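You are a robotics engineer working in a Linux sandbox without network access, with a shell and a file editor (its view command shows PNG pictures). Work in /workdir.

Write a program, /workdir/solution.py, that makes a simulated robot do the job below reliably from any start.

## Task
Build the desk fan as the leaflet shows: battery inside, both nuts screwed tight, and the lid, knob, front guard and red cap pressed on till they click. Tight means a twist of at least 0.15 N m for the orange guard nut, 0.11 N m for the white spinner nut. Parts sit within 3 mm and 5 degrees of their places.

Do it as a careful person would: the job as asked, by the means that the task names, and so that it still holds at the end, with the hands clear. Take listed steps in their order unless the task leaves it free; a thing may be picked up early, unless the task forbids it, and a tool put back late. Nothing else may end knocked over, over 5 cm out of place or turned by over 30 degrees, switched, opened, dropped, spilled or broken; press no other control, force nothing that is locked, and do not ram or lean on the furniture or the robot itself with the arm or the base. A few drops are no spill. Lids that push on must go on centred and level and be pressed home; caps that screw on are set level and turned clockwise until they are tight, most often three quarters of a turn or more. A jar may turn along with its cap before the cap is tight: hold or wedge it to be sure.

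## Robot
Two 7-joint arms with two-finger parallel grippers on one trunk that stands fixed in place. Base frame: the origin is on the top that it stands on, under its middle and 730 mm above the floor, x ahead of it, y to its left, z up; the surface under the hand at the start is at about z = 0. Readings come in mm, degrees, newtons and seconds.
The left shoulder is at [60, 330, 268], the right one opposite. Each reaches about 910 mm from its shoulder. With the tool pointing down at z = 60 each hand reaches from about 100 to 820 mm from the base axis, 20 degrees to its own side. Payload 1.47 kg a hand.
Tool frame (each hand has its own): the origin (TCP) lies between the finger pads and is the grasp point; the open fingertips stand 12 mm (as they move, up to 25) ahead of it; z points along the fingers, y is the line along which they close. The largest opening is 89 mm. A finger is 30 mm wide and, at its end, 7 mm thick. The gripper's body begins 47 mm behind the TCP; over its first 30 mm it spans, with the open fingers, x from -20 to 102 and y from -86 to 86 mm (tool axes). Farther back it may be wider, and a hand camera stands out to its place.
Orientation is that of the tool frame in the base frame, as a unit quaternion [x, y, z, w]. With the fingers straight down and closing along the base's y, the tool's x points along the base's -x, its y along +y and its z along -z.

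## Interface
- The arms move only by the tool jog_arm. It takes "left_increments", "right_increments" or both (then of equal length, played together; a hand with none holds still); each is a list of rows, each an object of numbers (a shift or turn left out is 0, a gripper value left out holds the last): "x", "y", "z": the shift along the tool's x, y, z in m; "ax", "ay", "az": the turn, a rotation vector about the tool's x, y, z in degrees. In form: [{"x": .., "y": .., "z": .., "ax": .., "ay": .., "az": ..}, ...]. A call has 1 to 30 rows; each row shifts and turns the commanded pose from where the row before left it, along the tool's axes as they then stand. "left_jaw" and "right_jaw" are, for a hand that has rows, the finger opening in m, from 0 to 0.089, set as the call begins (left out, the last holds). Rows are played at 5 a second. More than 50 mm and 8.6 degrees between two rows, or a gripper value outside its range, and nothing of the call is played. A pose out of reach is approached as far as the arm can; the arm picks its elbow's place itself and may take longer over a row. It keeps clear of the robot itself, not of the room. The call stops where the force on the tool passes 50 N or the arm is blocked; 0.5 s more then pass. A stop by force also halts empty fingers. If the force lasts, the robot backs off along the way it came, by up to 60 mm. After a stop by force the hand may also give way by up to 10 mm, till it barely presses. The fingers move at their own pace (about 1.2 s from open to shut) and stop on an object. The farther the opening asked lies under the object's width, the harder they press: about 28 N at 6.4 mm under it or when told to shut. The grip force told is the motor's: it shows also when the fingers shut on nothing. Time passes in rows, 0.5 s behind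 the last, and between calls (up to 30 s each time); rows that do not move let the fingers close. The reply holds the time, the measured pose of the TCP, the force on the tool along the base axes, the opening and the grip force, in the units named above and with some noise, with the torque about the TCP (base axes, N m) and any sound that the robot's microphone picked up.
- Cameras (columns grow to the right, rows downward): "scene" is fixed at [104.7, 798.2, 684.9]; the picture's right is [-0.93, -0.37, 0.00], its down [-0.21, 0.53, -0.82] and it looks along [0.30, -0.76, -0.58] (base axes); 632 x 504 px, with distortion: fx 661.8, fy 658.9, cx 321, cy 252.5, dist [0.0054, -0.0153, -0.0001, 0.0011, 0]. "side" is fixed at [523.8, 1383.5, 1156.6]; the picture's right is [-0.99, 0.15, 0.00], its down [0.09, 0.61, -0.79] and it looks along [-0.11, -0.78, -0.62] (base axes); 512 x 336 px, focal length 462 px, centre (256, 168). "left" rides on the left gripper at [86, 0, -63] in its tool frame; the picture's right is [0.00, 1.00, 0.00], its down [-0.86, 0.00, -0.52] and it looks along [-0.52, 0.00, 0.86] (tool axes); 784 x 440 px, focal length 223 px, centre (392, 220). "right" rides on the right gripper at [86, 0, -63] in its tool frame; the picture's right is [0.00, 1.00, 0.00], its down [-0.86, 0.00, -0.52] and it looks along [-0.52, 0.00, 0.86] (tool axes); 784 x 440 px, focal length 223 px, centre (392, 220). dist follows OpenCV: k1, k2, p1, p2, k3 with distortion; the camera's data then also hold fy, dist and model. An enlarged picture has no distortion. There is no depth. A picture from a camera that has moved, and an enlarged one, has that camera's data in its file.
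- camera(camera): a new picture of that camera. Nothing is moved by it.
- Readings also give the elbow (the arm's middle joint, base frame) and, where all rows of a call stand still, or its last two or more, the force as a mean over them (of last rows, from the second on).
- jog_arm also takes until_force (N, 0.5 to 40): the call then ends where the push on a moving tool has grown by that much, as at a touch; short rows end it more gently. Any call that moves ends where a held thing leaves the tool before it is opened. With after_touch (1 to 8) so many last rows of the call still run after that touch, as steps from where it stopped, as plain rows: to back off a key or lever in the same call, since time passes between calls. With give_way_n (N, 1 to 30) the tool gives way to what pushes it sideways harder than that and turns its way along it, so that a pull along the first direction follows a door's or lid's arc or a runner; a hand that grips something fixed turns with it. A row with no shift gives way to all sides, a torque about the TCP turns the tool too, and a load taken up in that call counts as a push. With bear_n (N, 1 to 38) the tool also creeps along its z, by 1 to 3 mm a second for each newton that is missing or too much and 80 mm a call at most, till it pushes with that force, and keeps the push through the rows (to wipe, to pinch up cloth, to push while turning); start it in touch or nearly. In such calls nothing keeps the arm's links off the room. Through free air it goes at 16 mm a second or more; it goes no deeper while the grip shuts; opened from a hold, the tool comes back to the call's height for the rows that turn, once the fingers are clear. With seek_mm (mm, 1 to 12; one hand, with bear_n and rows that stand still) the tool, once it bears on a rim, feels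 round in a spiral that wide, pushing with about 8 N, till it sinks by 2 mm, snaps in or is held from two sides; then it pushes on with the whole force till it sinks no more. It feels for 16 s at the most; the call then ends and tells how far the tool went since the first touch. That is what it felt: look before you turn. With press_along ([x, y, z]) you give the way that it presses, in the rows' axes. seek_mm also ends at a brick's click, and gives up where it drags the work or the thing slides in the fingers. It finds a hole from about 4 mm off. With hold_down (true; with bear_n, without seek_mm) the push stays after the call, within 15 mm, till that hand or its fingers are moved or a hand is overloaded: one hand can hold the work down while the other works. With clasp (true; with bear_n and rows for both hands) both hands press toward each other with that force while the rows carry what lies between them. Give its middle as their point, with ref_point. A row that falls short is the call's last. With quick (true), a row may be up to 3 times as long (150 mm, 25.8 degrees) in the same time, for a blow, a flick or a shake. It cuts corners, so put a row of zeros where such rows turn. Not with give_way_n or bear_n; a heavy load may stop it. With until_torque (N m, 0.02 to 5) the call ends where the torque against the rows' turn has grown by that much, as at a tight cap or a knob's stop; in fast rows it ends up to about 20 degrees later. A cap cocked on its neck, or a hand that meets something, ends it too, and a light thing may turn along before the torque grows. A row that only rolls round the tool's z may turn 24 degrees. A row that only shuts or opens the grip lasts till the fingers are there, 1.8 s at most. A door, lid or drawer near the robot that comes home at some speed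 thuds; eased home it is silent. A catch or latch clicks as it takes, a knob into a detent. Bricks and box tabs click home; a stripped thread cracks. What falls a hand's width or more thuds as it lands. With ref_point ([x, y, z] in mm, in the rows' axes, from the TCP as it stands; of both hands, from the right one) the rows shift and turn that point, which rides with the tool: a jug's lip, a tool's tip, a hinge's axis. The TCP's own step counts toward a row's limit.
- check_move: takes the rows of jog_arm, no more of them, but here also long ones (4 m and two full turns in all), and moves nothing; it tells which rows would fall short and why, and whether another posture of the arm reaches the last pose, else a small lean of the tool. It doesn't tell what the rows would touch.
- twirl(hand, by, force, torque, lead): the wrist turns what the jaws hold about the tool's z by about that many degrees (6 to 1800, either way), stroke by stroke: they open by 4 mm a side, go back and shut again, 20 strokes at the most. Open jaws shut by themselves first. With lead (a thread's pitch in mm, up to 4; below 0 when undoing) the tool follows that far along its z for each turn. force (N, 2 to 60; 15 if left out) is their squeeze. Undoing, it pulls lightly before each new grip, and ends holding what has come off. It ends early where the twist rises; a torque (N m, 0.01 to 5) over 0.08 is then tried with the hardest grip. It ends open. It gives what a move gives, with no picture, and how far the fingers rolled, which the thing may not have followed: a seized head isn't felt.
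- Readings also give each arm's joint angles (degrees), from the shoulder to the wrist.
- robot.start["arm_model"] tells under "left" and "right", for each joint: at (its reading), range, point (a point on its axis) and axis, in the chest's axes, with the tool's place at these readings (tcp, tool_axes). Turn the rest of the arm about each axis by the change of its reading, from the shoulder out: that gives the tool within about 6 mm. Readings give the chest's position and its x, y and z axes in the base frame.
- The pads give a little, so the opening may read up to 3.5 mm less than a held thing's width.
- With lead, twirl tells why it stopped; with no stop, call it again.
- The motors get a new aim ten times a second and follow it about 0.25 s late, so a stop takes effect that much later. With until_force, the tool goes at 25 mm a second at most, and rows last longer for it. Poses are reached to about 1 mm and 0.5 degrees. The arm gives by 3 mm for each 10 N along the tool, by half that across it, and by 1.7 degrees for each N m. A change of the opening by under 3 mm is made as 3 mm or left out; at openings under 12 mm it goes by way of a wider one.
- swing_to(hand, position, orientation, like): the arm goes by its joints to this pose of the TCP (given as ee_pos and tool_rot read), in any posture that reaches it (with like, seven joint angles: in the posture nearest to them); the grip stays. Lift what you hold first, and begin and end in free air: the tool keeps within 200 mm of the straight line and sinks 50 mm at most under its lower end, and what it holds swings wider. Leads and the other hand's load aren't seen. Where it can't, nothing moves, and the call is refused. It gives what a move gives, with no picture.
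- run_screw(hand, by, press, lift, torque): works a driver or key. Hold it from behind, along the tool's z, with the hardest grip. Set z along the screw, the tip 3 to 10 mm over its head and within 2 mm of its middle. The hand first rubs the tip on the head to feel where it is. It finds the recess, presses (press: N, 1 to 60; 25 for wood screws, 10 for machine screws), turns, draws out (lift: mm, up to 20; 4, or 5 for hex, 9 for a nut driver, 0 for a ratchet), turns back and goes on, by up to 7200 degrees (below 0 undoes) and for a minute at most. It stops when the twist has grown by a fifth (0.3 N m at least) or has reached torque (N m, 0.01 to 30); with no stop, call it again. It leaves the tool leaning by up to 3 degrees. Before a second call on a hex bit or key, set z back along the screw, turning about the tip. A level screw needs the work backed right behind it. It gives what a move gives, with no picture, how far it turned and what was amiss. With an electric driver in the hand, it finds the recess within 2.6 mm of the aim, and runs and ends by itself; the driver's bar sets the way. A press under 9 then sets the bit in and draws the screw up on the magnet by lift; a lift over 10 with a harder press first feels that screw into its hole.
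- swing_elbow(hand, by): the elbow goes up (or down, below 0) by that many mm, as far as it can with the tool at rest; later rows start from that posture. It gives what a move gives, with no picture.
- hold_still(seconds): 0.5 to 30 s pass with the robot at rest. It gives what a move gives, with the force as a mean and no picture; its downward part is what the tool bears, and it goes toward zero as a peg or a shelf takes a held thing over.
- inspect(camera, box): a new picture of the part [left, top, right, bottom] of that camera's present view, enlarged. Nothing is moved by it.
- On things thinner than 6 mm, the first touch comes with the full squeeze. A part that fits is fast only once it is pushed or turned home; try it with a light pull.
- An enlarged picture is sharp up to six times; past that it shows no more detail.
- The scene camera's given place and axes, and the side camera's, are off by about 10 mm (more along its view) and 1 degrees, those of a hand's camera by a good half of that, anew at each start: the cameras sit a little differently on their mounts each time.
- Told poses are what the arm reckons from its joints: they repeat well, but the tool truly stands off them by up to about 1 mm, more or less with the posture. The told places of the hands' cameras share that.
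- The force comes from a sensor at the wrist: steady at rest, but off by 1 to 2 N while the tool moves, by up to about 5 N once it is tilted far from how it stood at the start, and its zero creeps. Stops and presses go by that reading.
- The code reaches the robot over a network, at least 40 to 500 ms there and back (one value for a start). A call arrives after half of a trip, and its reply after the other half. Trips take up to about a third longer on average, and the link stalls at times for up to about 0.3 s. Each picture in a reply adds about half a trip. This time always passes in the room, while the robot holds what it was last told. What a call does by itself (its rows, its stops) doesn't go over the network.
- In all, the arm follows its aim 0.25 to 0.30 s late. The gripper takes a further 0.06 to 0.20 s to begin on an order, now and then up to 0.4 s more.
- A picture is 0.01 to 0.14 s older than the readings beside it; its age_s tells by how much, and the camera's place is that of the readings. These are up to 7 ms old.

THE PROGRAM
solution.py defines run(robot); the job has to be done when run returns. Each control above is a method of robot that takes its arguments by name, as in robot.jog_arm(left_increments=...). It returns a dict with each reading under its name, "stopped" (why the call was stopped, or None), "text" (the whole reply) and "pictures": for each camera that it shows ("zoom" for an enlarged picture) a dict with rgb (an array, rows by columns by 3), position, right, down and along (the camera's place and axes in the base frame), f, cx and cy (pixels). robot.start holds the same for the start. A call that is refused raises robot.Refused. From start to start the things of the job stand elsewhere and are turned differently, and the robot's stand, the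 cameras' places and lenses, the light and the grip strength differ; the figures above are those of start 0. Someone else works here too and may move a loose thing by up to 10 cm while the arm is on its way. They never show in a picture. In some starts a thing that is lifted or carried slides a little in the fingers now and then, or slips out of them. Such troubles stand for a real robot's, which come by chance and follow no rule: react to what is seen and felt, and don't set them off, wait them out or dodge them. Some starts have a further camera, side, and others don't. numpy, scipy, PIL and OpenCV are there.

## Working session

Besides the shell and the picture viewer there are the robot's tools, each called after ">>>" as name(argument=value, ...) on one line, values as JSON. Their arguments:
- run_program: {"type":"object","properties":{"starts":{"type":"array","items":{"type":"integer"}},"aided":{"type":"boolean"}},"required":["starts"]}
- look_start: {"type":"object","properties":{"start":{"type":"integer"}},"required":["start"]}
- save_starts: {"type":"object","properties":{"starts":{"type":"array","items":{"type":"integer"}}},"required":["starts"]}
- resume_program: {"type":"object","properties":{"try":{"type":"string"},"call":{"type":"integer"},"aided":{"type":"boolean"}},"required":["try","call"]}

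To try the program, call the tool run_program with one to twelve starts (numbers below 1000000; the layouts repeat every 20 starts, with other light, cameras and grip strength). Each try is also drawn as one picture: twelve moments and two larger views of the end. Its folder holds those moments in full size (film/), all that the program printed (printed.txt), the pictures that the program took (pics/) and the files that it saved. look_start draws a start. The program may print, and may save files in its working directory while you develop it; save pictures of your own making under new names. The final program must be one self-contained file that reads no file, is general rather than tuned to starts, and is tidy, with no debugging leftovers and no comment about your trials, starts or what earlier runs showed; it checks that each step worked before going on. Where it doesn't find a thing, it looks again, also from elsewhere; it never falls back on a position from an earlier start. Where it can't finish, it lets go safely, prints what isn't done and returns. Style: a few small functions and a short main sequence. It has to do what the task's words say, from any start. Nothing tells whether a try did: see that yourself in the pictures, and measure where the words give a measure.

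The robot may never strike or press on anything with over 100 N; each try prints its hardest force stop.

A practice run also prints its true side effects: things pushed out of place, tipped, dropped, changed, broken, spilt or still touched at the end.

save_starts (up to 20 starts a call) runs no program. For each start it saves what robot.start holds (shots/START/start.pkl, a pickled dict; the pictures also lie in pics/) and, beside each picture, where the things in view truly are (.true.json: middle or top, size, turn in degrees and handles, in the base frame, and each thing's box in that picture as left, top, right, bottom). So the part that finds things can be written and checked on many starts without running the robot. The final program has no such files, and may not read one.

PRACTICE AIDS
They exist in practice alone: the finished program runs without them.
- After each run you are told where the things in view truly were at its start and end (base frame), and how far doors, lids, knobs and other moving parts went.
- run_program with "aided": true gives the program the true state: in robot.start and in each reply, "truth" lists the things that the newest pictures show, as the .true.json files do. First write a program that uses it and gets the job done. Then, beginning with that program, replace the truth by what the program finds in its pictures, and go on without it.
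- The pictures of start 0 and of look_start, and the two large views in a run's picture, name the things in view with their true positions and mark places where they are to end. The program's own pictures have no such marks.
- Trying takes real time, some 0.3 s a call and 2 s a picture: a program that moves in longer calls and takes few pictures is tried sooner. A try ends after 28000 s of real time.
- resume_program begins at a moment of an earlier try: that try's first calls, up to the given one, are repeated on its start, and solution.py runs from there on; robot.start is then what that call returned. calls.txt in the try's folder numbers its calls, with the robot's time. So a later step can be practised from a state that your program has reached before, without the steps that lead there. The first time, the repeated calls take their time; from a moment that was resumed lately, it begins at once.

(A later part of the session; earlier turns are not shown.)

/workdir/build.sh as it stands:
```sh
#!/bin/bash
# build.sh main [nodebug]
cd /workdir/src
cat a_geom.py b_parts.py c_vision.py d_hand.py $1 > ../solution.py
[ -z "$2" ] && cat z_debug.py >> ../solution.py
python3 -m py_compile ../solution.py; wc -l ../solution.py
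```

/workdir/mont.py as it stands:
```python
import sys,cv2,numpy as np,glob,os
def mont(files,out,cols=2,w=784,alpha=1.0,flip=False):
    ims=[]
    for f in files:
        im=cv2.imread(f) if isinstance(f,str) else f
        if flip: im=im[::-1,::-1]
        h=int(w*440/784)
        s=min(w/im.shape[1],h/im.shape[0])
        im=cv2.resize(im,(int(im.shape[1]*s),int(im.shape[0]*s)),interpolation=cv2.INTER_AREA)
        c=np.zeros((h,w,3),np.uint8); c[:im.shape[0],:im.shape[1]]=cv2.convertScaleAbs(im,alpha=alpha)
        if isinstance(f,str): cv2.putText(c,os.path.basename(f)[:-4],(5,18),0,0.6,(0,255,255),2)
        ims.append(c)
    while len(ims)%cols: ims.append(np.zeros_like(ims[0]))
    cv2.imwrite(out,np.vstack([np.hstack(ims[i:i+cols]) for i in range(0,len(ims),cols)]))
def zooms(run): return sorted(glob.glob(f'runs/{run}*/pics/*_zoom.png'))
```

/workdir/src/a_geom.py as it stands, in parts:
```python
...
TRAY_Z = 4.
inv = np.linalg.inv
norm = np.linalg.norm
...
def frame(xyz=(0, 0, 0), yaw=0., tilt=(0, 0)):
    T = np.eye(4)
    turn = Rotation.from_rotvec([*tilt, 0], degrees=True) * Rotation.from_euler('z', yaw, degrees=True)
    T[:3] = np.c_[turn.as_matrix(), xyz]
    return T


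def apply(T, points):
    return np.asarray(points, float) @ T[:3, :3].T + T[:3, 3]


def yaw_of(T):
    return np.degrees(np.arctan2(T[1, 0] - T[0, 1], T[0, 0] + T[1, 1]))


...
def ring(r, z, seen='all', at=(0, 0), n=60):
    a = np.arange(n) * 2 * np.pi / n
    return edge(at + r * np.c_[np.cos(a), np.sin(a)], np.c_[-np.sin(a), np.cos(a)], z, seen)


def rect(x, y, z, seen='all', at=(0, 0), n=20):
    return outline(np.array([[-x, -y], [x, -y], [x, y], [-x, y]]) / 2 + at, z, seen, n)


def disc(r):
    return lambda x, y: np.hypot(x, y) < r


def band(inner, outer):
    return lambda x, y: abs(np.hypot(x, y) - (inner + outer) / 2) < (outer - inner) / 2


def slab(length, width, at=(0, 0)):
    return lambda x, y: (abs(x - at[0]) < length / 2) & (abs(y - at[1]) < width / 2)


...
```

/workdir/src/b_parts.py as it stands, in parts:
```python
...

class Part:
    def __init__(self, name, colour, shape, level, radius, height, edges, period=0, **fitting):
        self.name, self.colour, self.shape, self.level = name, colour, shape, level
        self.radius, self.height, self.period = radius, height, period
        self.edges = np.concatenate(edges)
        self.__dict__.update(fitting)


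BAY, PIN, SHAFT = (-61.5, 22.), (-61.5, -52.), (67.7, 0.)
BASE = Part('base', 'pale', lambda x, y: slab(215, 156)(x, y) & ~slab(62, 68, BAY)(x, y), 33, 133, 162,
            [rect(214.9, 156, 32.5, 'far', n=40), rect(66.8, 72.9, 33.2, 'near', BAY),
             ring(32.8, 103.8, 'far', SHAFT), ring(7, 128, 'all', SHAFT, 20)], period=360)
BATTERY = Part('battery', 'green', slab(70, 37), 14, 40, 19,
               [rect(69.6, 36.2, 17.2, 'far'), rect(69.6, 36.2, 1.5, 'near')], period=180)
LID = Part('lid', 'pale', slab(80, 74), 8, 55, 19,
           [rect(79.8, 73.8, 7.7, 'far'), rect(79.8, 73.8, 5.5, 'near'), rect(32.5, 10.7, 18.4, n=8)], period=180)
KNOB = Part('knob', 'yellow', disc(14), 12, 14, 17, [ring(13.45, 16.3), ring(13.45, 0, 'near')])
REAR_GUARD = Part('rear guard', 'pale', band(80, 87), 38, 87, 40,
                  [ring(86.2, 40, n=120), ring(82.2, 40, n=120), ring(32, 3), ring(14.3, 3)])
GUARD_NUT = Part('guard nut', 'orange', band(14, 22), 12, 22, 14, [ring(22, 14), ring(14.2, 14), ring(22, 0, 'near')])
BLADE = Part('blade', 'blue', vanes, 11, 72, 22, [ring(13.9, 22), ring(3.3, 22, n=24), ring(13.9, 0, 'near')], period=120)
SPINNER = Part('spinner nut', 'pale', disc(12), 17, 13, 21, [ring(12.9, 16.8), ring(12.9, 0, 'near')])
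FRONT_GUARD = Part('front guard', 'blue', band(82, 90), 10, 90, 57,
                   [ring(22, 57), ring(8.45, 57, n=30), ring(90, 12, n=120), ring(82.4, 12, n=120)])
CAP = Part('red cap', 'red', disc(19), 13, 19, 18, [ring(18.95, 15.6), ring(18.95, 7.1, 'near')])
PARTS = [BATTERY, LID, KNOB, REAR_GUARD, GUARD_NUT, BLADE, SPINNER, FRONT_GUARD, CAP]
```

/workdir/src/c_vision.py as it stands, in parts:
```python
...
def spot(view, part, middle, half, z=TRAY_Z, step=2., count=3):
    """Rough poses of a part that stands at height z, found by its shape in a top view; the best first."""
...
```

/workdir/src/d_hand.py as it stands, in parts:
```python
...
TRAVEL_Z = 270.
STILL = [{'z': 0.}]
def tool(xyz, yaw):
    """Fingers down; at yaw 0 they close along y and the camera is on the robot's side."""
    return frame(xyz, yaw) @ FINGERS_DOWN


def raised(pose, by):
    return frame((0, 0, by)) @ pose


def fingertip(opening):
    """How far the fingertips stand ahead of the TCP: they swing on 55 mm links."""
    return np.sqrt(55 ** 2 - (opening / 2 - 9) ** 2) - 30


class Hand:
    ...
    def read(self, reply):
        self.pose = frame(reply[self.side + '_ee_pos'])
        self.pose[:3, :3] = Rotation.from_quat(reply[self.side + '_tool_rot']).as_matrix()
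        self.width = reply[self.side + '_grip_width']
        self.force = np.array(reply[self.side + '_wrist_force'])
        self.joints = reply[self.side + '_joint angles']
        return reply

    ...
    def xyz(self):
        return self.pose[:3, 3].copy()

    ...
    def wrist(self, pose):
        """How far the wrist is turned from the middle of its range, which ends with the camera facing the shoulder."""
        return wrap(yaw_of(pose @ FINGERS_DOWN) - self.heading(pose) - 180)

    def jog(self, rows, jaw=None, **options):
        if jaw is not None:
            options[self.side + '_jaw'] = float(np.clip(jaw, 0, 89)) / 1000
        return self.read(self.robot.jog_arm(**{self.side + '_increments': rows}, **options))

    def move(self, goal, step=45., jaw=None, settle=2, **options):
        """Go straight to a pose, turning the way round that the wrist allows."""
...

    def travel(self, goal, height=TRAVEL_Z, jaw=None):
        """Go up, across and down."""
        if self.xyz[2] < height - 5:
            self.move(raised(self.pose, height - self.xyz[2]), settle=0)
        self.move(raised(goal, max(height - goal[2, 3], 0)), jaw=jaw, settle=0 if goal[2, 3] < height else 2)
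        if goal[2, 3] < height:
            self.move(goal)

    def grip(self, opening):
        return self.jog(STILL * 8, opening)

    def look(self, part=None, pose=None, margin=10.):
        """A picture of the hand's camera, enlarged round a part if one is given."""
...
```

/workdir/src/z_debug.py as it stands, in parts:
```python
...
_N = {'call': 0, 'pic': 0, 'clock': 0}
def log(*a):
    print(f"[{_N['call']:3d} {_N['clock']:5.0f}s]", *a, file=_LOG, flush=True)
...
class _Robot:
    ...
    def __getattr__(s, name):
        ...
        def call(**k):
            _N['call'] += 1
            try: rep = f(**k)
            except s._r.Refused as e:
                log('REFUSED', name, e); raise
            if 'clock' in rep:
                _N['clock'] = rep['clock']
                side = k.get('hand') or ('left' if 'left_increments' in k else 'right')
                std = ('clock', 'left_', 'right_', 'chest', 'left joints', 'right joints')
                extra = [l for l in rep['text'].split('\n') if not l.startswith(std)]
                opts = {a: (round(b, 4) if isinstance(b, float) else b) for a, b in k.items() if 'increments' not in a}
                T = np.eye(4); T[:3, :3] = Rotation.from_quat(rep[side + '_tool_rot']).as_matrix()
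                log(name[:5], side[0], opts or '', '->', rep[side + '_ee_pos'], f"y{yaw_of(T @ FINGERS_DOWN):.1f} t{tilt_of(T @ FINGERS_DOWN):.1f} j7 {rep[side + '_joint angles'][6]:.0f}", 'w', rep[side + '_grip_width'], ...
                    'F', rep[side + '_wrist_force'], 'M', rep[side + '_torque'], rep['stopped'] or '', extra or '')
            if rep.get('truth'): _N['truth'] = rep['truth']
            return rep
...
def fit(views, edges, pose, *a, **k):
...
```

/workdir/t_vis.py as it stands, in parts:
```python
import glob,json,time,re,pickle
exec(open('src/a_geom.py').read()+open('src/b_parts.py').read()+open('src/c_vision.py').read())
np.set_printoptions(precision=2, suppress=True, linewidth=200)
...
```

View /workdir/v/a.png

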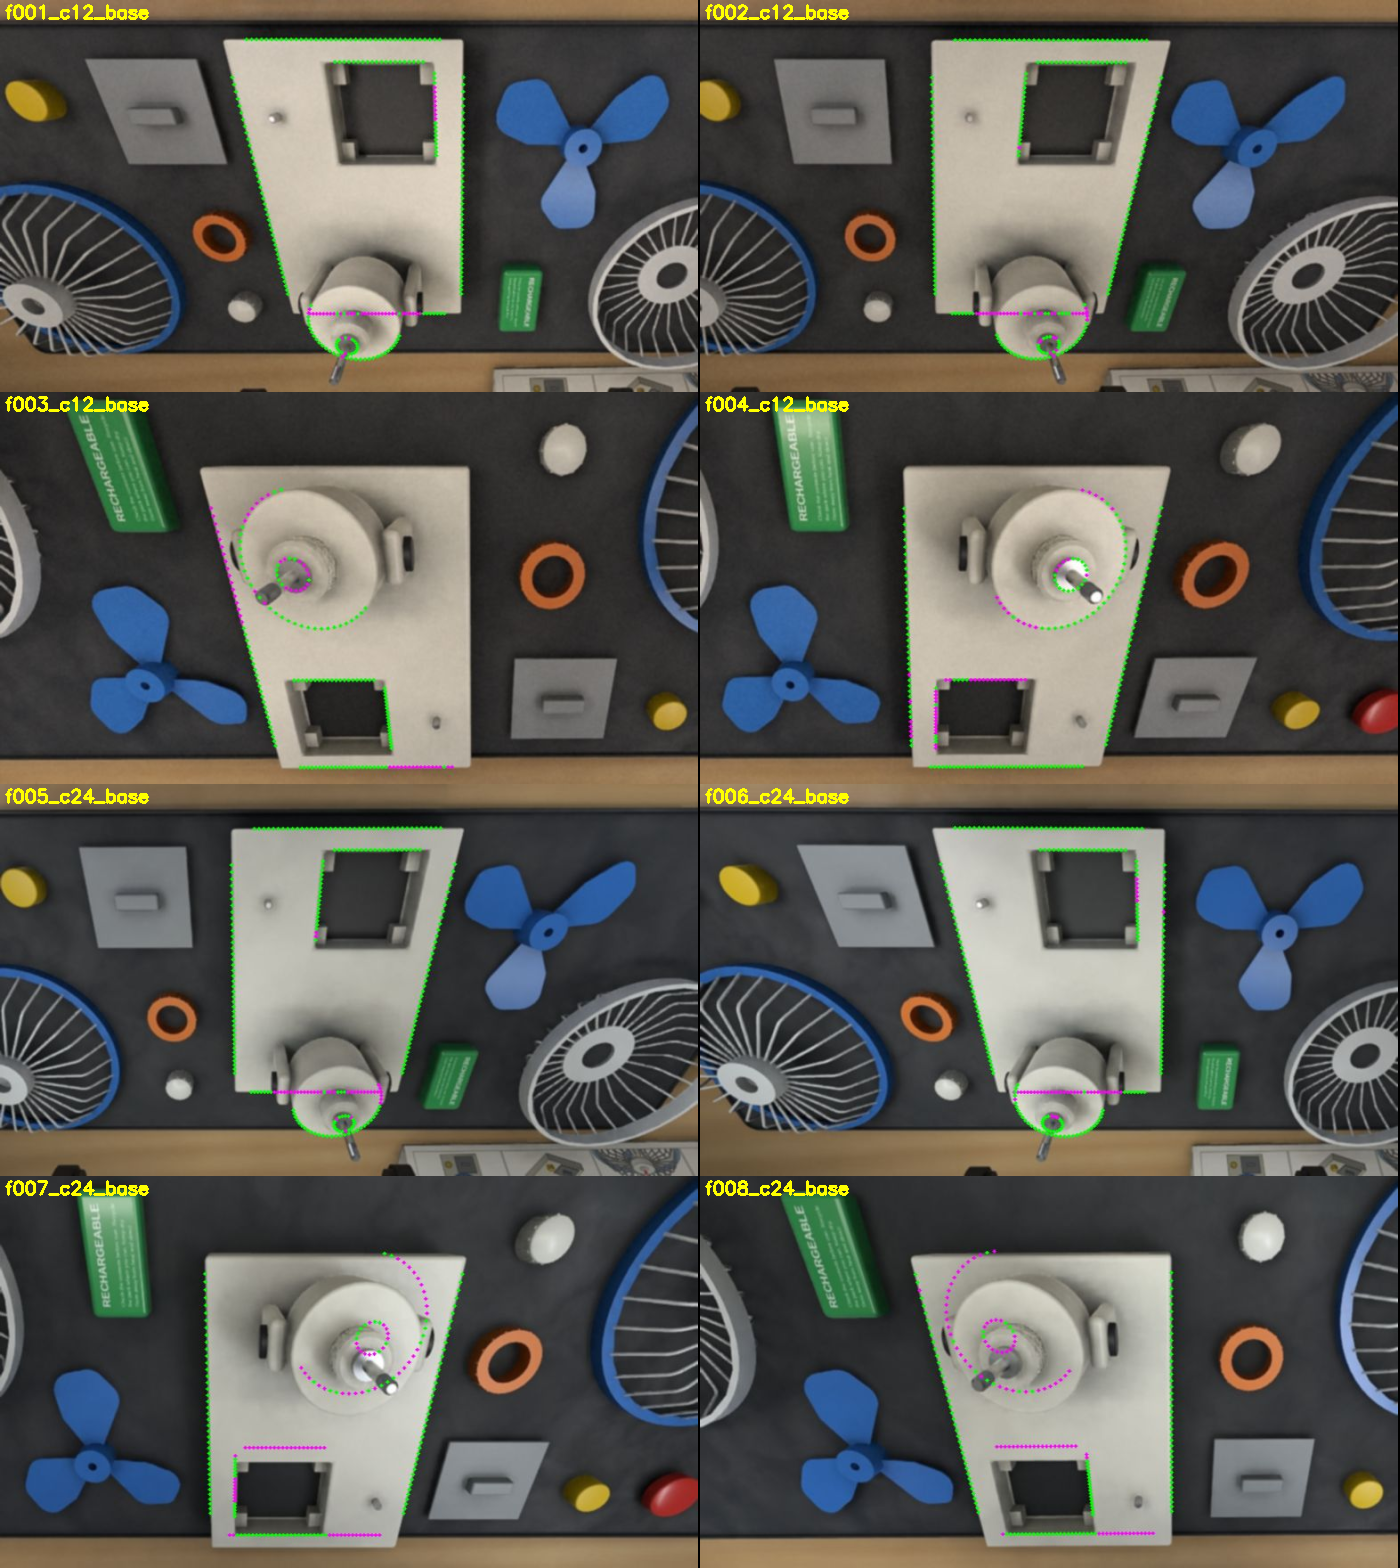

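```bash
cd /workdir && grep -n "stopped" runs/006_start0/log.txt | head -1 | cut -c200-; python3 -c "
import cv2,numpy as np
a=cv2.imread('runs/006_start0/pics/090_zoom.png');b=cv2.imread('runs/006_start0/pics/092_zoom.png')
print(a.shape)
cv2.imwrite('v/a.png',cv2.convertScaleAbs(np.vstack([a,b]),alpha=1.6))
"
```

```text
 as much as was asked; the commanded pose now lies on the row's line, as far along as the tool got ["stopped in row 8 (right hand): the force on the tool changed by as much as was asked; the commanded pose now lies on the row's line, as far along as the tool got"]
(440, 784, 3)
```

View /workdir/v/a.png

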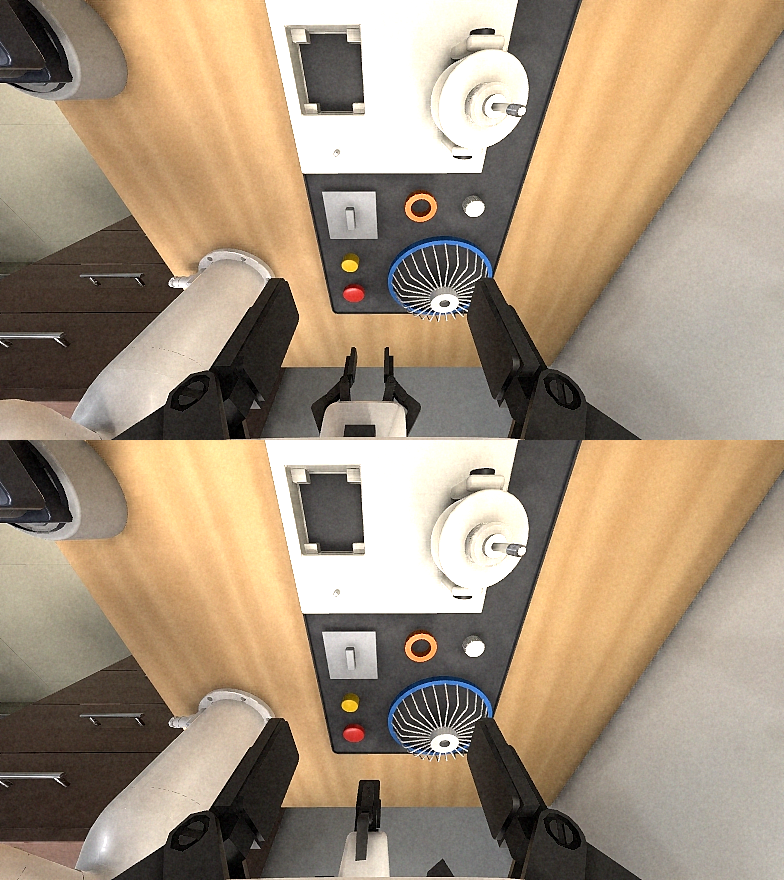

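View /workdir/runs/006_start0/film/11_135s.png

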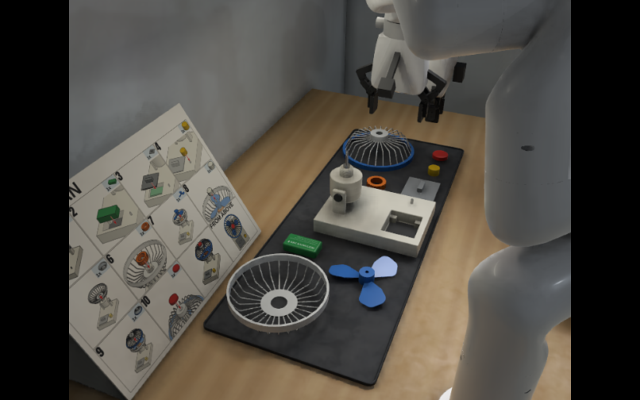

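```bash
cd /workdir && ls runs/ v/ && ls runs/00[1-4]*/pics | head -120 | tr '\n' ' '
```

```text
runs/:
002_start0
003_start0
004_start0
005_start0
005_start1
005_start13
005_start16
005_start3
005_start4
005_start5
005_start8
006_start0

v/:
a.png
all_left.png
all_right.png
all_scene.png
b.png
c.png
d.png
t.png
runs/002_start0/pics: 000_left.json 000_left.png 000_right.json 000_right.png 000_scene.json 000_scene.png 000_side.json 000_side.png 003_left.json 003_left.png 005_zoom.json 005_zoom.png 006_zoom.json 006_zoom.png 007_zoom.json 007_zoom.png 008_zoom.json 008_zoom.png 009_zoom.json 009_zoom.png 010_zoom.json 010_zoom.png 011_zoom.json 011_zoom.png  runs/003_start0/pics: 000_left.json 000_left.png 000_right.json 000_right.png 000_scene.json 000_scene.png 000_side.json 000_side.png 003_zoom.json 003_zoom.png 004_zoom.json 004_zoom.png 005_zoom.json 005_zoom.png 006_zoom.json 006_zoom.png 007_zoom.json 007_zoom.png 008_zoom.json 008_zoom.png 012_zoom.json 012_zoom.png 013_zoom.json 013_zoom.png 014_zoom.json 014_zoom.png 018_zoom.json 018_zoom.png 019_zoom.json 019_zoom.png 020_zoom.json 020_zoom.png 024_zoom.json 024_zoom.png 025_zoom.json 025_zoom.png 028_zoom.json 028_zoom.png 029_zoom.json 029_zoom.png 030_zoom.json 030_zoom.png 031_zoom.json 031_zoom.png 036_zoom.json 036_zoom.png 037_zoom.json 037_zoom.png 041_zoom.json 041_zoom.png 042_zoom.json 042_zoom.png 043_zoom.json 043_zoom.png 045_zoom.json 045_zoom.png 046_zoom.json 046_zoom.png 048_zoom.json 048_zoom.png 049_zoom.json 049_zoom.png 051_zoom.json 051_zoom.png  runs/004_start0/pics: 000_left.json 000_left.png 000_right.json 000_right.png 000_scene.json 000_scene.png 000_side.json 000_side.png 005_zoom.json 005_zoom.png 006_zoom.json 006_zoom.png 007_zoom.json 007_zoom.png 008_zoom.json 008_zoom.png 009_zoom.json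 009_zoom.png 010_zoom.json 010_zoom.png 011_zoom.json 011_zoom.png 013_zoom.json 013_zoom.png 014_zoom.json 014_zoom.png 015_zoom.json 
```

```bash
cd /workdir && python3 -c "
from mont import *
mont(zooms('002')[:6],'v/a.png',cols=2,w=784)
"
```

```text
(no output)
```

View /workdir/v/a.png

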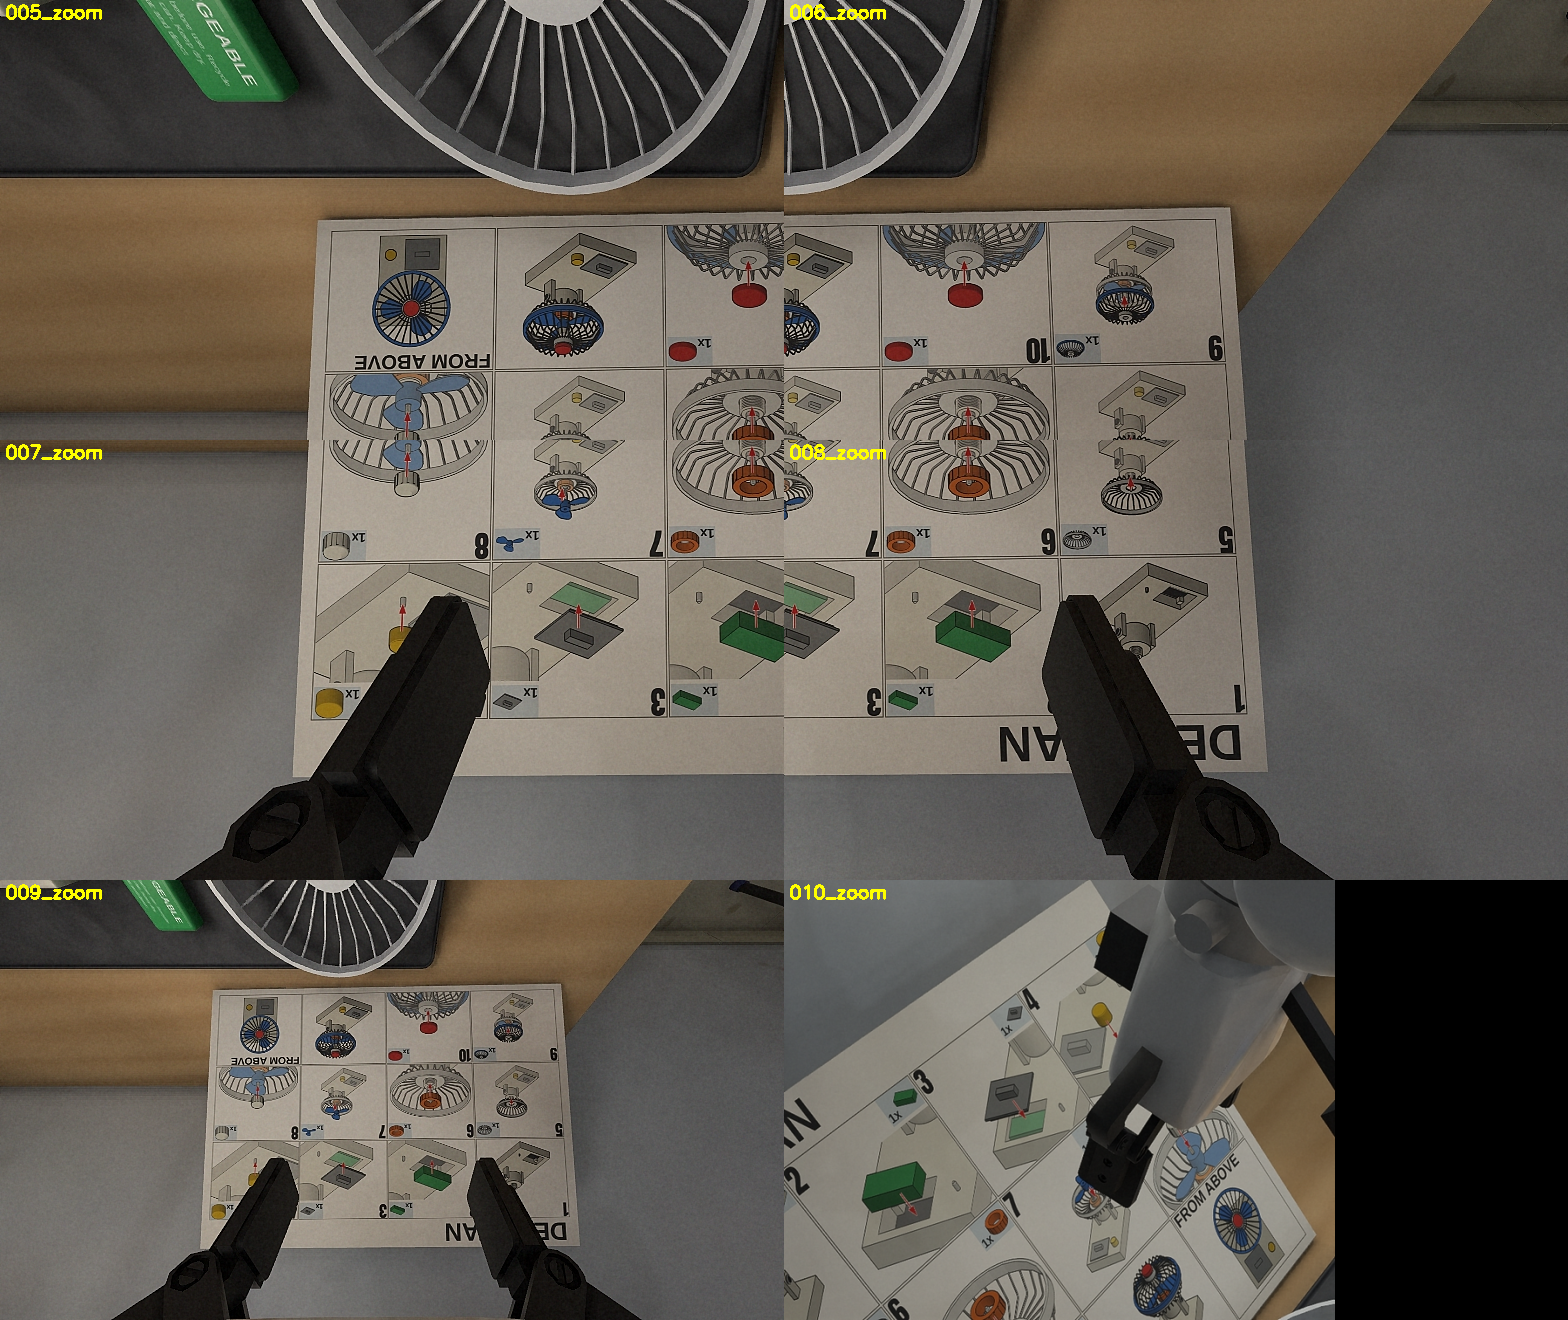

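```bash
cd /workdir && cat > src/e_exp2.py <<'EOF'

def run(robot):
    R = Hand(robot, 'right')
    R.travel(tool((400, -150, 250), 180))
    for ax in 'xy':
        for s in (1, -1):
            for i in range(8):
                R.jog([{ax: s * .0003}] + STILL * 2)
    log('repeat')
    for k in range(3):
        g = tool((380 + 10 * k, -130 + 7 * k, 240), 170 - 30 * k)
        for i in range(5):
            R.move(g)
    log('down')
    for k in range(5):
        R.jog([{'z': .005}] + STILL * 2)
EOF
./build.sh e_exp2.py
```

```text
403 ../solution.py
```

>>> run_program(starts=[0], aided=true)

```text
start 0: the program ran to its end; ended at 81 s after 54 calls; force stops 0; side effects: none; picture: runs/007_start0/film.png
truly, at the start (base frame, mm): desk fan base middle [334.0, -50.0, 85.0], turned -90.0 degrees; green battery pack middle [439.0, 85.0, 14.0], turned 0.0 degrees; white rear guard middle [418.0, 232.0, 24.0], turned -90.0 degrees; blue fan blade middle [290.0, 111.0, 15.0], turned -120.0 degrees; grey battery lid middle [274.0, -202.0, 14.0], turned -90.0 degrees; yellow speed knob middle [264.0, -290.0, 13.0], turned -90.0 degrees; orange guard nut middle [374.0, -185.0, 11.0], turned -90.0 degrees; white spinner nut middle [449.0, -185.0, 15.0], turned -90.0 degrees; blue rimmed front guard middle [416.0, -332.0, 33.0], turned -90.0 degrees; red centre cap middle [264.0, -360.0, 13.0], turned -90.0 degrees; black parts tray middle [364.0, -50.0, 4.0], turned -90.0 degrees; fan leaflet middle [632.0, 278.0, 133.0], turned -89.0 degrees
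truly, at the end (base frame, mm): desk fan base middle [334.0, -50.0, 85.0], turned -90.0 degrees; green battery pack middle [439.0, 85.0, 14.0], turned 0.0 degrees; white rear guard middle [418.0, 232.0, 24.0], turned -90.0 degrees; blue fan blade middle [290.0, 111.0, 15.0], turned -120.0 degrees; grey battery lid middle [274.0, -202.0, 14.0], turned -90.0 degrees; yellow speed knob middle [264.0, -290.0, 13.0], turned -90.0 degrees; orange guard nut middle [374.0, -185.0, 11.0], turned -90.0 degrees; white spinner nut middle [449.0, -185.0, 15.0], turned -90.0 degrees; blue rimmed front guard middle [416.0, -332.0, 33.0], turned -90.0 degrees; red centre cap middle [264.0, -360.0, 13.0], turned -90.0 degrees; black parts tray middle [364.0, -50.0, 4.0], turned -90.0 degrees; fan leaflet middle [632.0, 278.0, 133.0], turned -89.0 degrees
```

```bash
cd /workdir && cut -c13-75 runs/007_start0/log.txt
```

```text
 jog_a r  -> [399.5, -149.7, 270.7] y179.8 t0.0 j7 31 w 88.7 0.
 jog_a r  -> [400.3, -150.1, 250.0] y-179.7 t0.0 j7 31 w 88.7 0
 jog_a r  -> [400.4, -150.1, 250.1] y-179.7 t0.0 j7 31 w 88.7 0
 jog_a r  -> [401.0, -149.8, 250.0] y-179.7 t0.0 j7 31 w 88.7 0
 jog_a r  -> [401.0, -149.8, 250.0] y-179.7 t0.0 j7 31 w 88.7 0
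 jog_a r  -> [401.0, -149.8, 250.0] y-179.7 t0.0 j7 31 w 88.7 0
 jog_a r  -> [402.3, -150.3, 250.1] y-179.7 t0.0 j7 31 w 88.7 0
 jog_a r  -> [402.3, -150.3, 250.1] y-179.7 t0.0 j7 31 w 88.7 0
 jog_a r  -> [402.3, -150.3, 250.0] y-179.7 t0.0 j7 31 w 88.7 0
 jog_a r  -> [402.3, -150.3, 250.0] y-179.7 t0.0 j7 31 w 88.7 0
 jog_a r  -> [402.3, -150.3, 250.0] y-179.7 t0.0 j7 31 w 88.7 0
 jog_a r  -> [402.3, -150.3, 250.0] y-179.7 t0.0 j7 31 w 88.7 0
 jog_a r  -> [402.3, -150.3, 250.1] y-179.7 t0.0 j7 31 w 88.7 0
 jog_a r  -> [402.3, -150.3, 250.0] y-179.7 t0.0 j7 31 w 88.7 0
 jog_a r  -> [401.1, -149.9, 250.0] y-179.7 t0.0 j7 31 w 88.7 0
 jog_a r  -> [401.1, -149.8, 250.0] y-179.7 t0.0 j7 31 w 88.7 0
 jog_a r  -> [401.1, -149.8, 250.0] y-179.7 t0.0 j7 31 w 88.7 0
 jog_a r  -> [400.1, -150.2, 249.9] y-179.7 t0.0 j7 31 w 88.7 0
 jog_a r  -> [400.1, -150.2, 249.9] y-179.7 t0.0 j7 31 w 88.7 0
 jog_a r  -> [400.5, -151.3, 249.9] y-179.7 t0.0 j7 31 w 88.7 0
 jog_a r  -> [400.5, -151.3, 249.9] y-179.7 t0.0 j7 31 w 88.7 0
 jog_a r  -> [400.5, -151.3, 249.9] y-179.7 t0.0 j7 31 w 88.7 0
 jog_a r  -> [400.5, -151.3, 249.9] y-179.7 t0.0 j7 31 w 88.7 0
 jog_a r  -> [401.0, -152.4, 250.0] y-179.7 t0.0 j7 31 w 88.7 0
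 jog_a r  -> [401.0, -152.4, 250.0] y-179.7 t0.0 j7 31 w 88.7 0
 jog_a r  -> [401.0, -152.4, 250.0] y-179.7 t0.0 j7 31 w 88.7 0
 jog_a r  -> [401.0, -152.4, 250.0] y-179.7 t0.0 j7 31 w 88.7 0
 jog_a r  -> [401.0, -152.4, 250.0] y-179.7 t0.0 j7 31 w 88.7 0
 jog_a r  -> [401.0, -152.4, 250.0] y-179.7 t0.0 j7 31 w 88.7 0
 jog_a r  -> [400.6, -151.1, 249.9] y-179.7 t0.0 j7 31 w 88.7 0
 jog_a r  -> [400.6, -151.2, 249.9] y-179.7 t0.0 j7 31 w 88.7 0
 jog_a r  -> [400.6, -151.2, 249.9] y-179.7 t0.0 j7 31 w 88.7 0
 jog_a r  -> [399.9, -150.4, 249.9] y-179.5 t0.0 j7 31 w 88.7 0
 jog_a r  -> [399.9, -150.4, 249.9] y-179.7 t0.0 j7 31 w 88.7 0
 repeat
 jog_a r  -> [380.8, -129.5, 240.4] y170.1 t0.2 j7 45 w 88.7 0.
 jog_a r  -> [379.9, -130.2, 239.5] y169.6 t0.4 j7 45 w 88.7 0.
 jog_a r  -> [380.0, -130.0, 240.3] y170.1 t0.2 j7 45 w 88.7 0.
 jog_a r  -> [379.8, -130.0, 240.3] y170.1 t0.5 j7 45 w 88.7 0.
 jog_a r  -> [380.0, -130.1, 240.1] y170.1 t0.3 j7 44 w 88.7 0.
 jog_a r  -> [390.0, -122.7, 239.2] y140.0 t0.2 j7 74 w 88.7 0.
 jog_a r  -> [390.1, -123.0, 240.4] y140.0 t0.2 j7 74 w 88.7 0.
 jog_a r  -> [389.9, -123.0, 240.3] y140.0 t0.4 j7 74 w 88.7 0.
 jog_a r  -> [390.2, -123.8, 239.5] y139.5 t0.1 j7 74 w 88.7 0.
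 jog_a r  -> [389.6, -122.6, 240.4] y140.0 t0.5 j7 74 w 88.7 0.
 jog_a r  -> [400.0, -115.9, 239.8] y110.5 t0.0 j7 102 w 88.7 0
 jog_a r  -> [400.0, -115.9, 239.8] y110.0 t0.1 j7 102 w 88.7 0
 jog_a r  -> [400.0, -115.9, 239.8] y110.0 t0.1 j7 102 w 88.7 0
 jog_a r  -> [400.0, -115.9, 239.8] y110.0 t0.1 j7 102 w 88.7 0
 jog_a r  -> [400.0, -115.6, 240.8] y110.0 t0.1 j7 102 w 88.7 0
 down
 jog_a r  -> [400.1, -115.6, 235.8] y110.0 t0.0 j7 102 w 88.7 0
 jog_a r  -> [400.4, -115.6, 230.4] y110.0 t0.0 j7 102 w 88.7 0
 jog_a r  -> [399.7, -115.8, 225.4] y110.0 t0.0 j7 102 w 88.7 0
 jog_a r  -> [399.8, -115.7, 220.4] y110.0 t0.0 j7 102 w 88.7 0
 jog_a r  -> [400.1, -115.7, 215.3] y110.0 t0.0 j7 102 w 88.7 0
 END real 54
```

```bash
cd /workdir && python3 - <<'EOF'
import re
p='src/b_parts.py'; s=open(p).read()
i=s.index("BATTERY = Part(")
s=s[:i]+'''BATTERY = Part('battery', 'green', slab(70, 37), 14, 40, 19,
               [rect(69.6, 36.2, 17.2, 'far'), rect(69.6, 36.2, 1.5, 'near')], period=180,
               width=37, tips=6, seat=frame((*BAY, 6), 90), entry=28)
LID = Part('lid', 'pale', slab(80, 74), 8, 55, 19,
           [rect(79.8, 73.8, 7.7, 'far'), rect(79.8, 73.8, 5.5, 'near'), rect(32.5, 10.7, 18.4, n=8)], period=180,
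           width=12, tips=9.5, seat=frame((*BAY, 29), 90), entry=5, clicks=True)
KNOB = Part('knob', 'yellow', disc(14), 12, 14, 17, [ring(13.45, 16.3), ring(13.45, 0, 'near')],
            width=27, tips=5, seat=frame((*PIN, 35)), entry=10, clicks=True)
REAR_GUARD = Part('rear guard', 'pale', band(80, 87), 38, 87, 40,
                  [ring(86.2, 40, n=120), ring(82.2, 40, n=120), ring(32, 3), ring(14.3, 3)],
                  width=4, tips=31, offset=84, seat=frame((*SHAFT, 105)), entry=18)
GUARD_NUT = Part('guard nut', 'orange', band(14, 22), 12, 22, 14, [ring(22, 14), ring(14.2, 14), ring(22, 0, 'near')],
                 width=44, tips=4, seat=frame((*SHAFT, 108)), entry=15, torque=.22)
BLADE = Part('blade', 'blue', vanes, 11, 72, 22, [ring(13.9, 22), ring(3.3, 22, n=24), ring(13.9, 0, 'near')], period=120,
             width=28, tips=15.5, seat=frame((*SHAFT, 128), -90), entry=34)
SPINNER = Part('spinner nut', 'pale', disc(12), 17, 13, 21, [ring(12.9, 16.8), ring(12.9, 0, 'near')],
               width=26, tips=4, seat=frame((*SHAFT, 150)), entry=12, torque=.16)
FRONT_GUARD = Part('front guard', 'blue', band(82, 90), 10, 90, 57,
                   [ring(22, 57), ring(8.45, 57, n=30), ring(90, 12, n=120), ring(82.4, 12, n=120)],
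                   width=44, tips=47.5, seat=frame((*SHAFT, 136)), entry=10, clicks=True)
CAP = Part('red cap', 'red', disc(19), 13, 19, 18, [ring(18.95, 15.6), ring(18.95, 7.1, 'near')],
           width=38, tips=8.5, seat=frame((*SHAFT, 186)), entry=7, clicks=True)
PARTS = [BATTERY, LID, KNOB, REAR_GUARD, GUARD_NUT, BLADE, SPINNER, FRONT_GUARD, CAP]
'''
s=s.replace('''class Part:
''','''class Part:
    offset, clicks, torque = 0., False, None

''')
open(p,'w').write(s)
EOF
cat > src/e_work.py <<'EOF'


# ---------------------------------------------------------------- the work

ON_TRAY = (10, 10, 0, 0, 0, 10)
IN_HAND = (4, 4, 4, 4, 4, 4)


class Unfinished(Exception):
    pass


def park(hand):
    hand.travel(tool((320, 420 * hand.sign, 290), -90 * hand.sign))


def calibrate(hand, base):
    """See the base from both sides, to learn how the camera truly sits on the hand."""
    views, rough = [], []
    for yaw, side in ((0, 1), (0, -1), (180, -1), (180, 1)):
        hand.move(tool((base[0, 3] + (15 if yaw else -15), base[1, 3] + 70 * side * hand.sign, TRAVEL_Z), yaw))
        views.append(hand.look(BASE, base, 30))
        guess = spot(views[-1], BASE, base[:2, 3], 25, step=3)[0][1]
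        rough.append(fit(views[-1:], BASE.edges, guess, (5, 5, 15, 0, 0, 3), 8)[0])
    base = frame([*np.mean(rough, 0)[:2, 3], TRAY_Z], yaw_of(np.mean(rough, 0)))
    shift = frame(np.mean([(base - seen)[:3, 3] @ view.camera[:3, :3] for view, seen in zip(views, rough)], 0))
    for view in views:
        view.camera = view.camera @ shift
    base, matched, nudge = fit(views, BASE.edges, base, (5, 5, 0, 0, 0, 2), 4, (5, 5, 5, 1, 1, 1))
    hand.mount = hand.mount @ shift @ nudge
    log('CAL', (shift @ nudge)[:3, 3], Rotation.from_matrix(nudge[:3, :3]).as_rotvec(degrees=True))
    return base


def clearance(pose, opening, points):
    """How far the points stay from a hand that comes straight down to a pose."""
    x, y, z = apply(inv(pose), points).T
    up = fingertip(opening) - z
    level = np.digitize(up, [35, 62])
    half = np.array([[15, opening / 2 + 9], [15, opening / 2 + 30], [65, max(50, opening / 2 + 35)]])[level]
    outside = abs(np.c_[x - 40 * (level == 2), y]) - half
    return np.where(up > -2, norm(np.maximum(outside, 0), axis=1) + np.minimum(outside.max(1), 0), 99).min()


class Bench:
    def __init__(self, robot):
        self.robot = robot
        self.hands = [Hand(robot, 'left'), Hand(robot, 'right')]
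        self.active, self.base, self.places = None, None, {}

    def use(self, hand):
        if self.active not in (None, hand):
            park(self.active)
        self.active = hand
        return hand

    def survey(self):
        left, right = self.hands
        park(right)
        for hand in self.hands:
            self.use(hand).travel(tool((320, 0, 290), 0))
            self.base = calibrate(hand, spot(hand.look(), BASE, (350, 0), (200, 400), step=3)[0][1])
        hand.move(tool((self.base[0, 3], self.base[1, 3], 290), 0))
        view = hand.look()
        for part in PARTS:
            self.places[part] = self.recognise(hand, part, view, self.base[:2, 3] + (20, 0), (160, 480))

    def recognise(self, hand, part, view, middle, half):
        for _, guess in spot(view, part, middle, half):
            pose, matched, _ = fit([hand.look(part, guess)], part.edges, guess, ON_TRAY, 4)
            if matched > .6:
                return pose if part.period else frame(pose[:3, 3], yaw_of(self.base))

    def obstacles(self, but):
        things = [(BASE, self.base), *self.places.items()]
        wall = apply(self.base, [(215, y, 100) for y in range(-500, 600, 10)])
        return np.concatenate([wall] + [apply(pose, part.edges[:, 0]) for part, pose in things if part is not but and pose is not None])

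    def merit(self, hand, part, pose):
        room = clearance(pose, part.width + 14, self.obstacles(part))
        return min(room, 15) + min(room, 40) / 10 - max(abs(hand.wrist(pose)) - 110, 0) / 2 - abs(hand.wrist(pose)) / 100

    def grasp(self, hand, part):
        """The best pose of the tool in the part's frame."""
        height = part.tips + fingertip(part.width)
        turns = np.arange(0, 360, 180 if part.period == 180 else 60 if part.period else 15) + (0 if part.period != 120 else 0)
        grasps = [frame(yaw=a) @ tool((0, side * part.offset, height), 0) for a in turns for side in (1, -1)]
        seats = [self.base @ part.seat @ frame(yaw=a) for a in range(0, 360, part.period or 360)]
        return max(grasps, key=lambda g: self.merit(hand, part, self.places[part] @ g) + max(self.merit(hand, part, s @ g) for s in seats) / 2)

    def pick(self, hand, part):
        grasp = self.grasp(hand, part)
        hand.travel(raised(self.places[part] @ grasp, 45), jaw=part.width + 14)
        pose, matched, _ = fit([hand.look(part, self.places[part])], part.edges, self.places[part], ON_TRAY[:5] + (part.period and 10,), 4)
        hand.align(raised(pose @ grasp, part.height - part.tips + 4))
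        hand.move(pose @ grasp, until_force=5)
        fit([hand.look(part, pose)], part.edges, pose, IN_HAND, 2)
        hand.grip(part.width - 7)
        held = inv(hand.pose) @ pose
        hand.move(raised(hand.pose, 30))
        return self.in_hand(hand, part, held)

    def in_hand(self, hand, part, held):
        view = hand.look(part, hand.pose @ held)
        pose, matched, _ = fit([view], part.edges, hand.pose @ held, IN_HAND, 3)
        return inv(hand.pose) @ pose

    def offer(self, hand, part, held):
        turns = range(0, 360, part.period or 15)
        turn = max(turns, key=lambda a: self.merit(hand, part, self.base @ part.seat @ frame(yaw=a) @ inv(held)) - 3 * (a > 0))
        seat = part.seat @ frame(yaw=turn)
        hand.travel(raised(self.base @ seat @ inv(held), part.entry + 20))
        self.base, matched, _ = fit([hand.look(BASE, self.base)], BASE.edges, self.base, (3, 3, 0, 0, 0, 2), 3)
        held = self.in_hand(hand, part, held)
        goal = self.base @ seat @ inv(held)
        hand.align(raised(goal, part.entry + 3), held[:3, 3])
        return goal, held

    def install(self, part):
        hand = self.use(self.hands[0 if self.places[part][1, 3] > self.base[1, 3] else 1])
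        log('=====', part.name)
        held = self.pick(hand, part)
        goal, held = self.offer(hand, part, held)
        hand.move(raised(goal, -4), step=3, until_force=4)
        gap = hand.xyz[2] - goal[2, 3]
        log('gap', gap)
        self.in_hand(hand, part, held)
        if part.clicks:
            for force in (15, 25, 38):
                hand.jog(STILL * 10, bear_n=force)
                log('gap', hand.xyz[2] - goal[2, 3])
        hand.grip(part.width + 8)
        hand.move(raised(hand.pose, 50))
        self.places[part] = self.base @ part.seat
        fit([hand.look(part, self.places[part])], part.edges, goal @ held, (2, 2, 6, 3, 3, 3), 4)


def run(robot):
    bench = resume(robot)
    if not bench:
        bench = Bench(robot)
        bench.survey()
        checkpoint(bench)
    for part in PARTS[:4]:
        bench.install(part)
        checkpoint(bench)
EOF
python3 - <<'EOF'
p='/workdir/src/d_hand.py'; s=open(p).read()
s=s.replace('''    def travel(self''','''    def align(self, goal, point=(0, 0, 0)):
        """The joints move in small jerks: try again till a point that rides with the tool stands right."""
        for _ in range(5):
            self.move(goal)
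            if norm((apply(self.pose, point) - apply(goal, point))[:2]) < .35:
                break

    def travel(self''')
open(p,'w').write(s)
p='/workdir/src/z_debug.py'; s=open(p).read()
s=s.replace("extra = [l for l in rep['text'].split('\\n') if not l.startswith(std)]","extra = [l for l in rep['text'].split('\\n') if not l.startswith(std) and l != rep['stopped']]")
s=s.replace("rep['stopped'] or '', extra or '')","(rep['stopped'] or '').replace('the force on the tool changed by as much as was asked', 'TOUCH').split('; the commanded')[0], extra or '')")
s+='''
def checkpoint(b):
    st = dict(base=b.base, places={p.name: v for p, v in b.places.items()}, active=b.hands.index(b.active),
              hands=[(h.told_mount, h.mount, {k: (v if k != 'rgb' else v.shape) for k, v in h.lens.items() if k in ('rgb', 'f', 'cx', 'cy')}) for h in b.hands], call=_N['call'])
    pickle.dump(st, open(f"state_{_N['call']}.pkl", 'wb'))
    log('CHECKPOINT', _N['call'])
_STATE = None
def resume(robot):
    if not _STATE: return None
    import base64
    st = pickle.loads(base64.b64decode(_STATE))
    _N['call'] = st['call']
    b = Bench.__new__(Bench); b.robot = robot; b.hands = []
    rep = robot._r.hold_still(seconds=.5); _N['call'] += 1
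    for side, (told, mount, lens) in zip(('left', 'right'), st['hands']):
        h = Hand.__new__(Hand); h.robot, h.side, h.sign = robot, side, 1 if side == 'left' else -1
        h.read(rep); h.told_mount, h.mount, h.lens = told, mount, dict(lens, rgb=np.zeros(lens['rgb'], np.uint8)); b.hands.append(h)
    b.base, b.active = st['base'], b.hands[st['active']]
    b.places = {p: st['places'][p.name] for p in PARTS}
    return b
'''
open(p,'w').write(s)
EOF
cat > build.sh <<'EOF'
#!/bin/bash
# build.sh main [nodebug | state.pkl]
cd /workdir/src
cat a_geom.py b_parts.py c_vision.py d_hand.py $1 > ../solution.py
if [ "$2" != nodebug ]; then cat z_debug.py >> ../solution.py; fi
if [ -f "/workdir/$2" ]; then echo "_STATE = '$(base64 -w0 /workdir/$2)'" >> ../solution.py; fi
python3 -m py_compile ../solution.py; wc -l ../solution.py
EOF
./build.sh e_work.py
```

```text
571 ../solution.py
```

>>> run_program(starts=[0], aided=true)

```text
start 0: the program ran to its end; ended at 281 s after 154 calls; force stops 1, the hardest at 51 N; side effects: fan cell is still touched; picture: runs/008_start0/film.png
truly, at the start (base frame, mm): desk fan base middle [334.0, -50.0, 85.0], turned -90.0 degrees; green battery pack middle [439.0, 85.0, 14.0], turned 0.0 degrees; white rear guard middle [418.0, 232.0, 24.0], turned -90.0 degrees; blue fan blade middle [290.0, 111.0, 15.0], turned -120.0 degrees; grey battery lid middle [274.0, -202.0, 14.0], turned -90.0 degrees; yellow speed knob middle [264.0, -290.0, 13.0], turned -90.0 degrees; orange guard nut middle [374.0, -185.0, 11.0], turned -90.0 degrees; white spinner nut middle [449.0, -185.0, 15.0], turned -90.0 degrees; blue rimmed front guard middle [416.0, -332.0, 33.0], turned -90.0 degrees; red centre cap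 middle [264.0, -360.0, 13.0], turned -90.0 degrees; black parts tray middle [364.0, -50.0, 4.0], turned -90.0 degrees; fan leaflet middle [632.0, 278.0, 133.0], turned -89.0 degrees
truly, at the end (base frame, mm): desk fan base middle [429.0, 199.0, 124.0], turned -30.0 degrees; green battery pack middle [356.0, -118.0, 201.0], turned -32.0 degrees; white rear guard middle [417.0, 232.0, 24.0], turned -90.0 degrees; blue fan blade middle [290.0, 111.0, 15.0], turned -120.0 degrees; grey battery lid middle [271.0, -28.0, 14.0], turned -91.0 degrees; yellow speed knob middle [271.0, -103.0, 13.0], turned -90.0 degrees; orange guard nut middle [374.0, -185.0, 11.0], turned -90.0 degrees; white spinner nut middle [449.0, -185.0, 15.0], turned -90.0 degrees; blue rimmed front guard middle [416.0, -332.0, 33.0], turned -90.0 degrees; red centre cap middle [264.0, -360.0, 13.0], turned -90.0 degrees; black parts tray middle [364.0, -50.0, 4.0], turned -90.0 degrees
```

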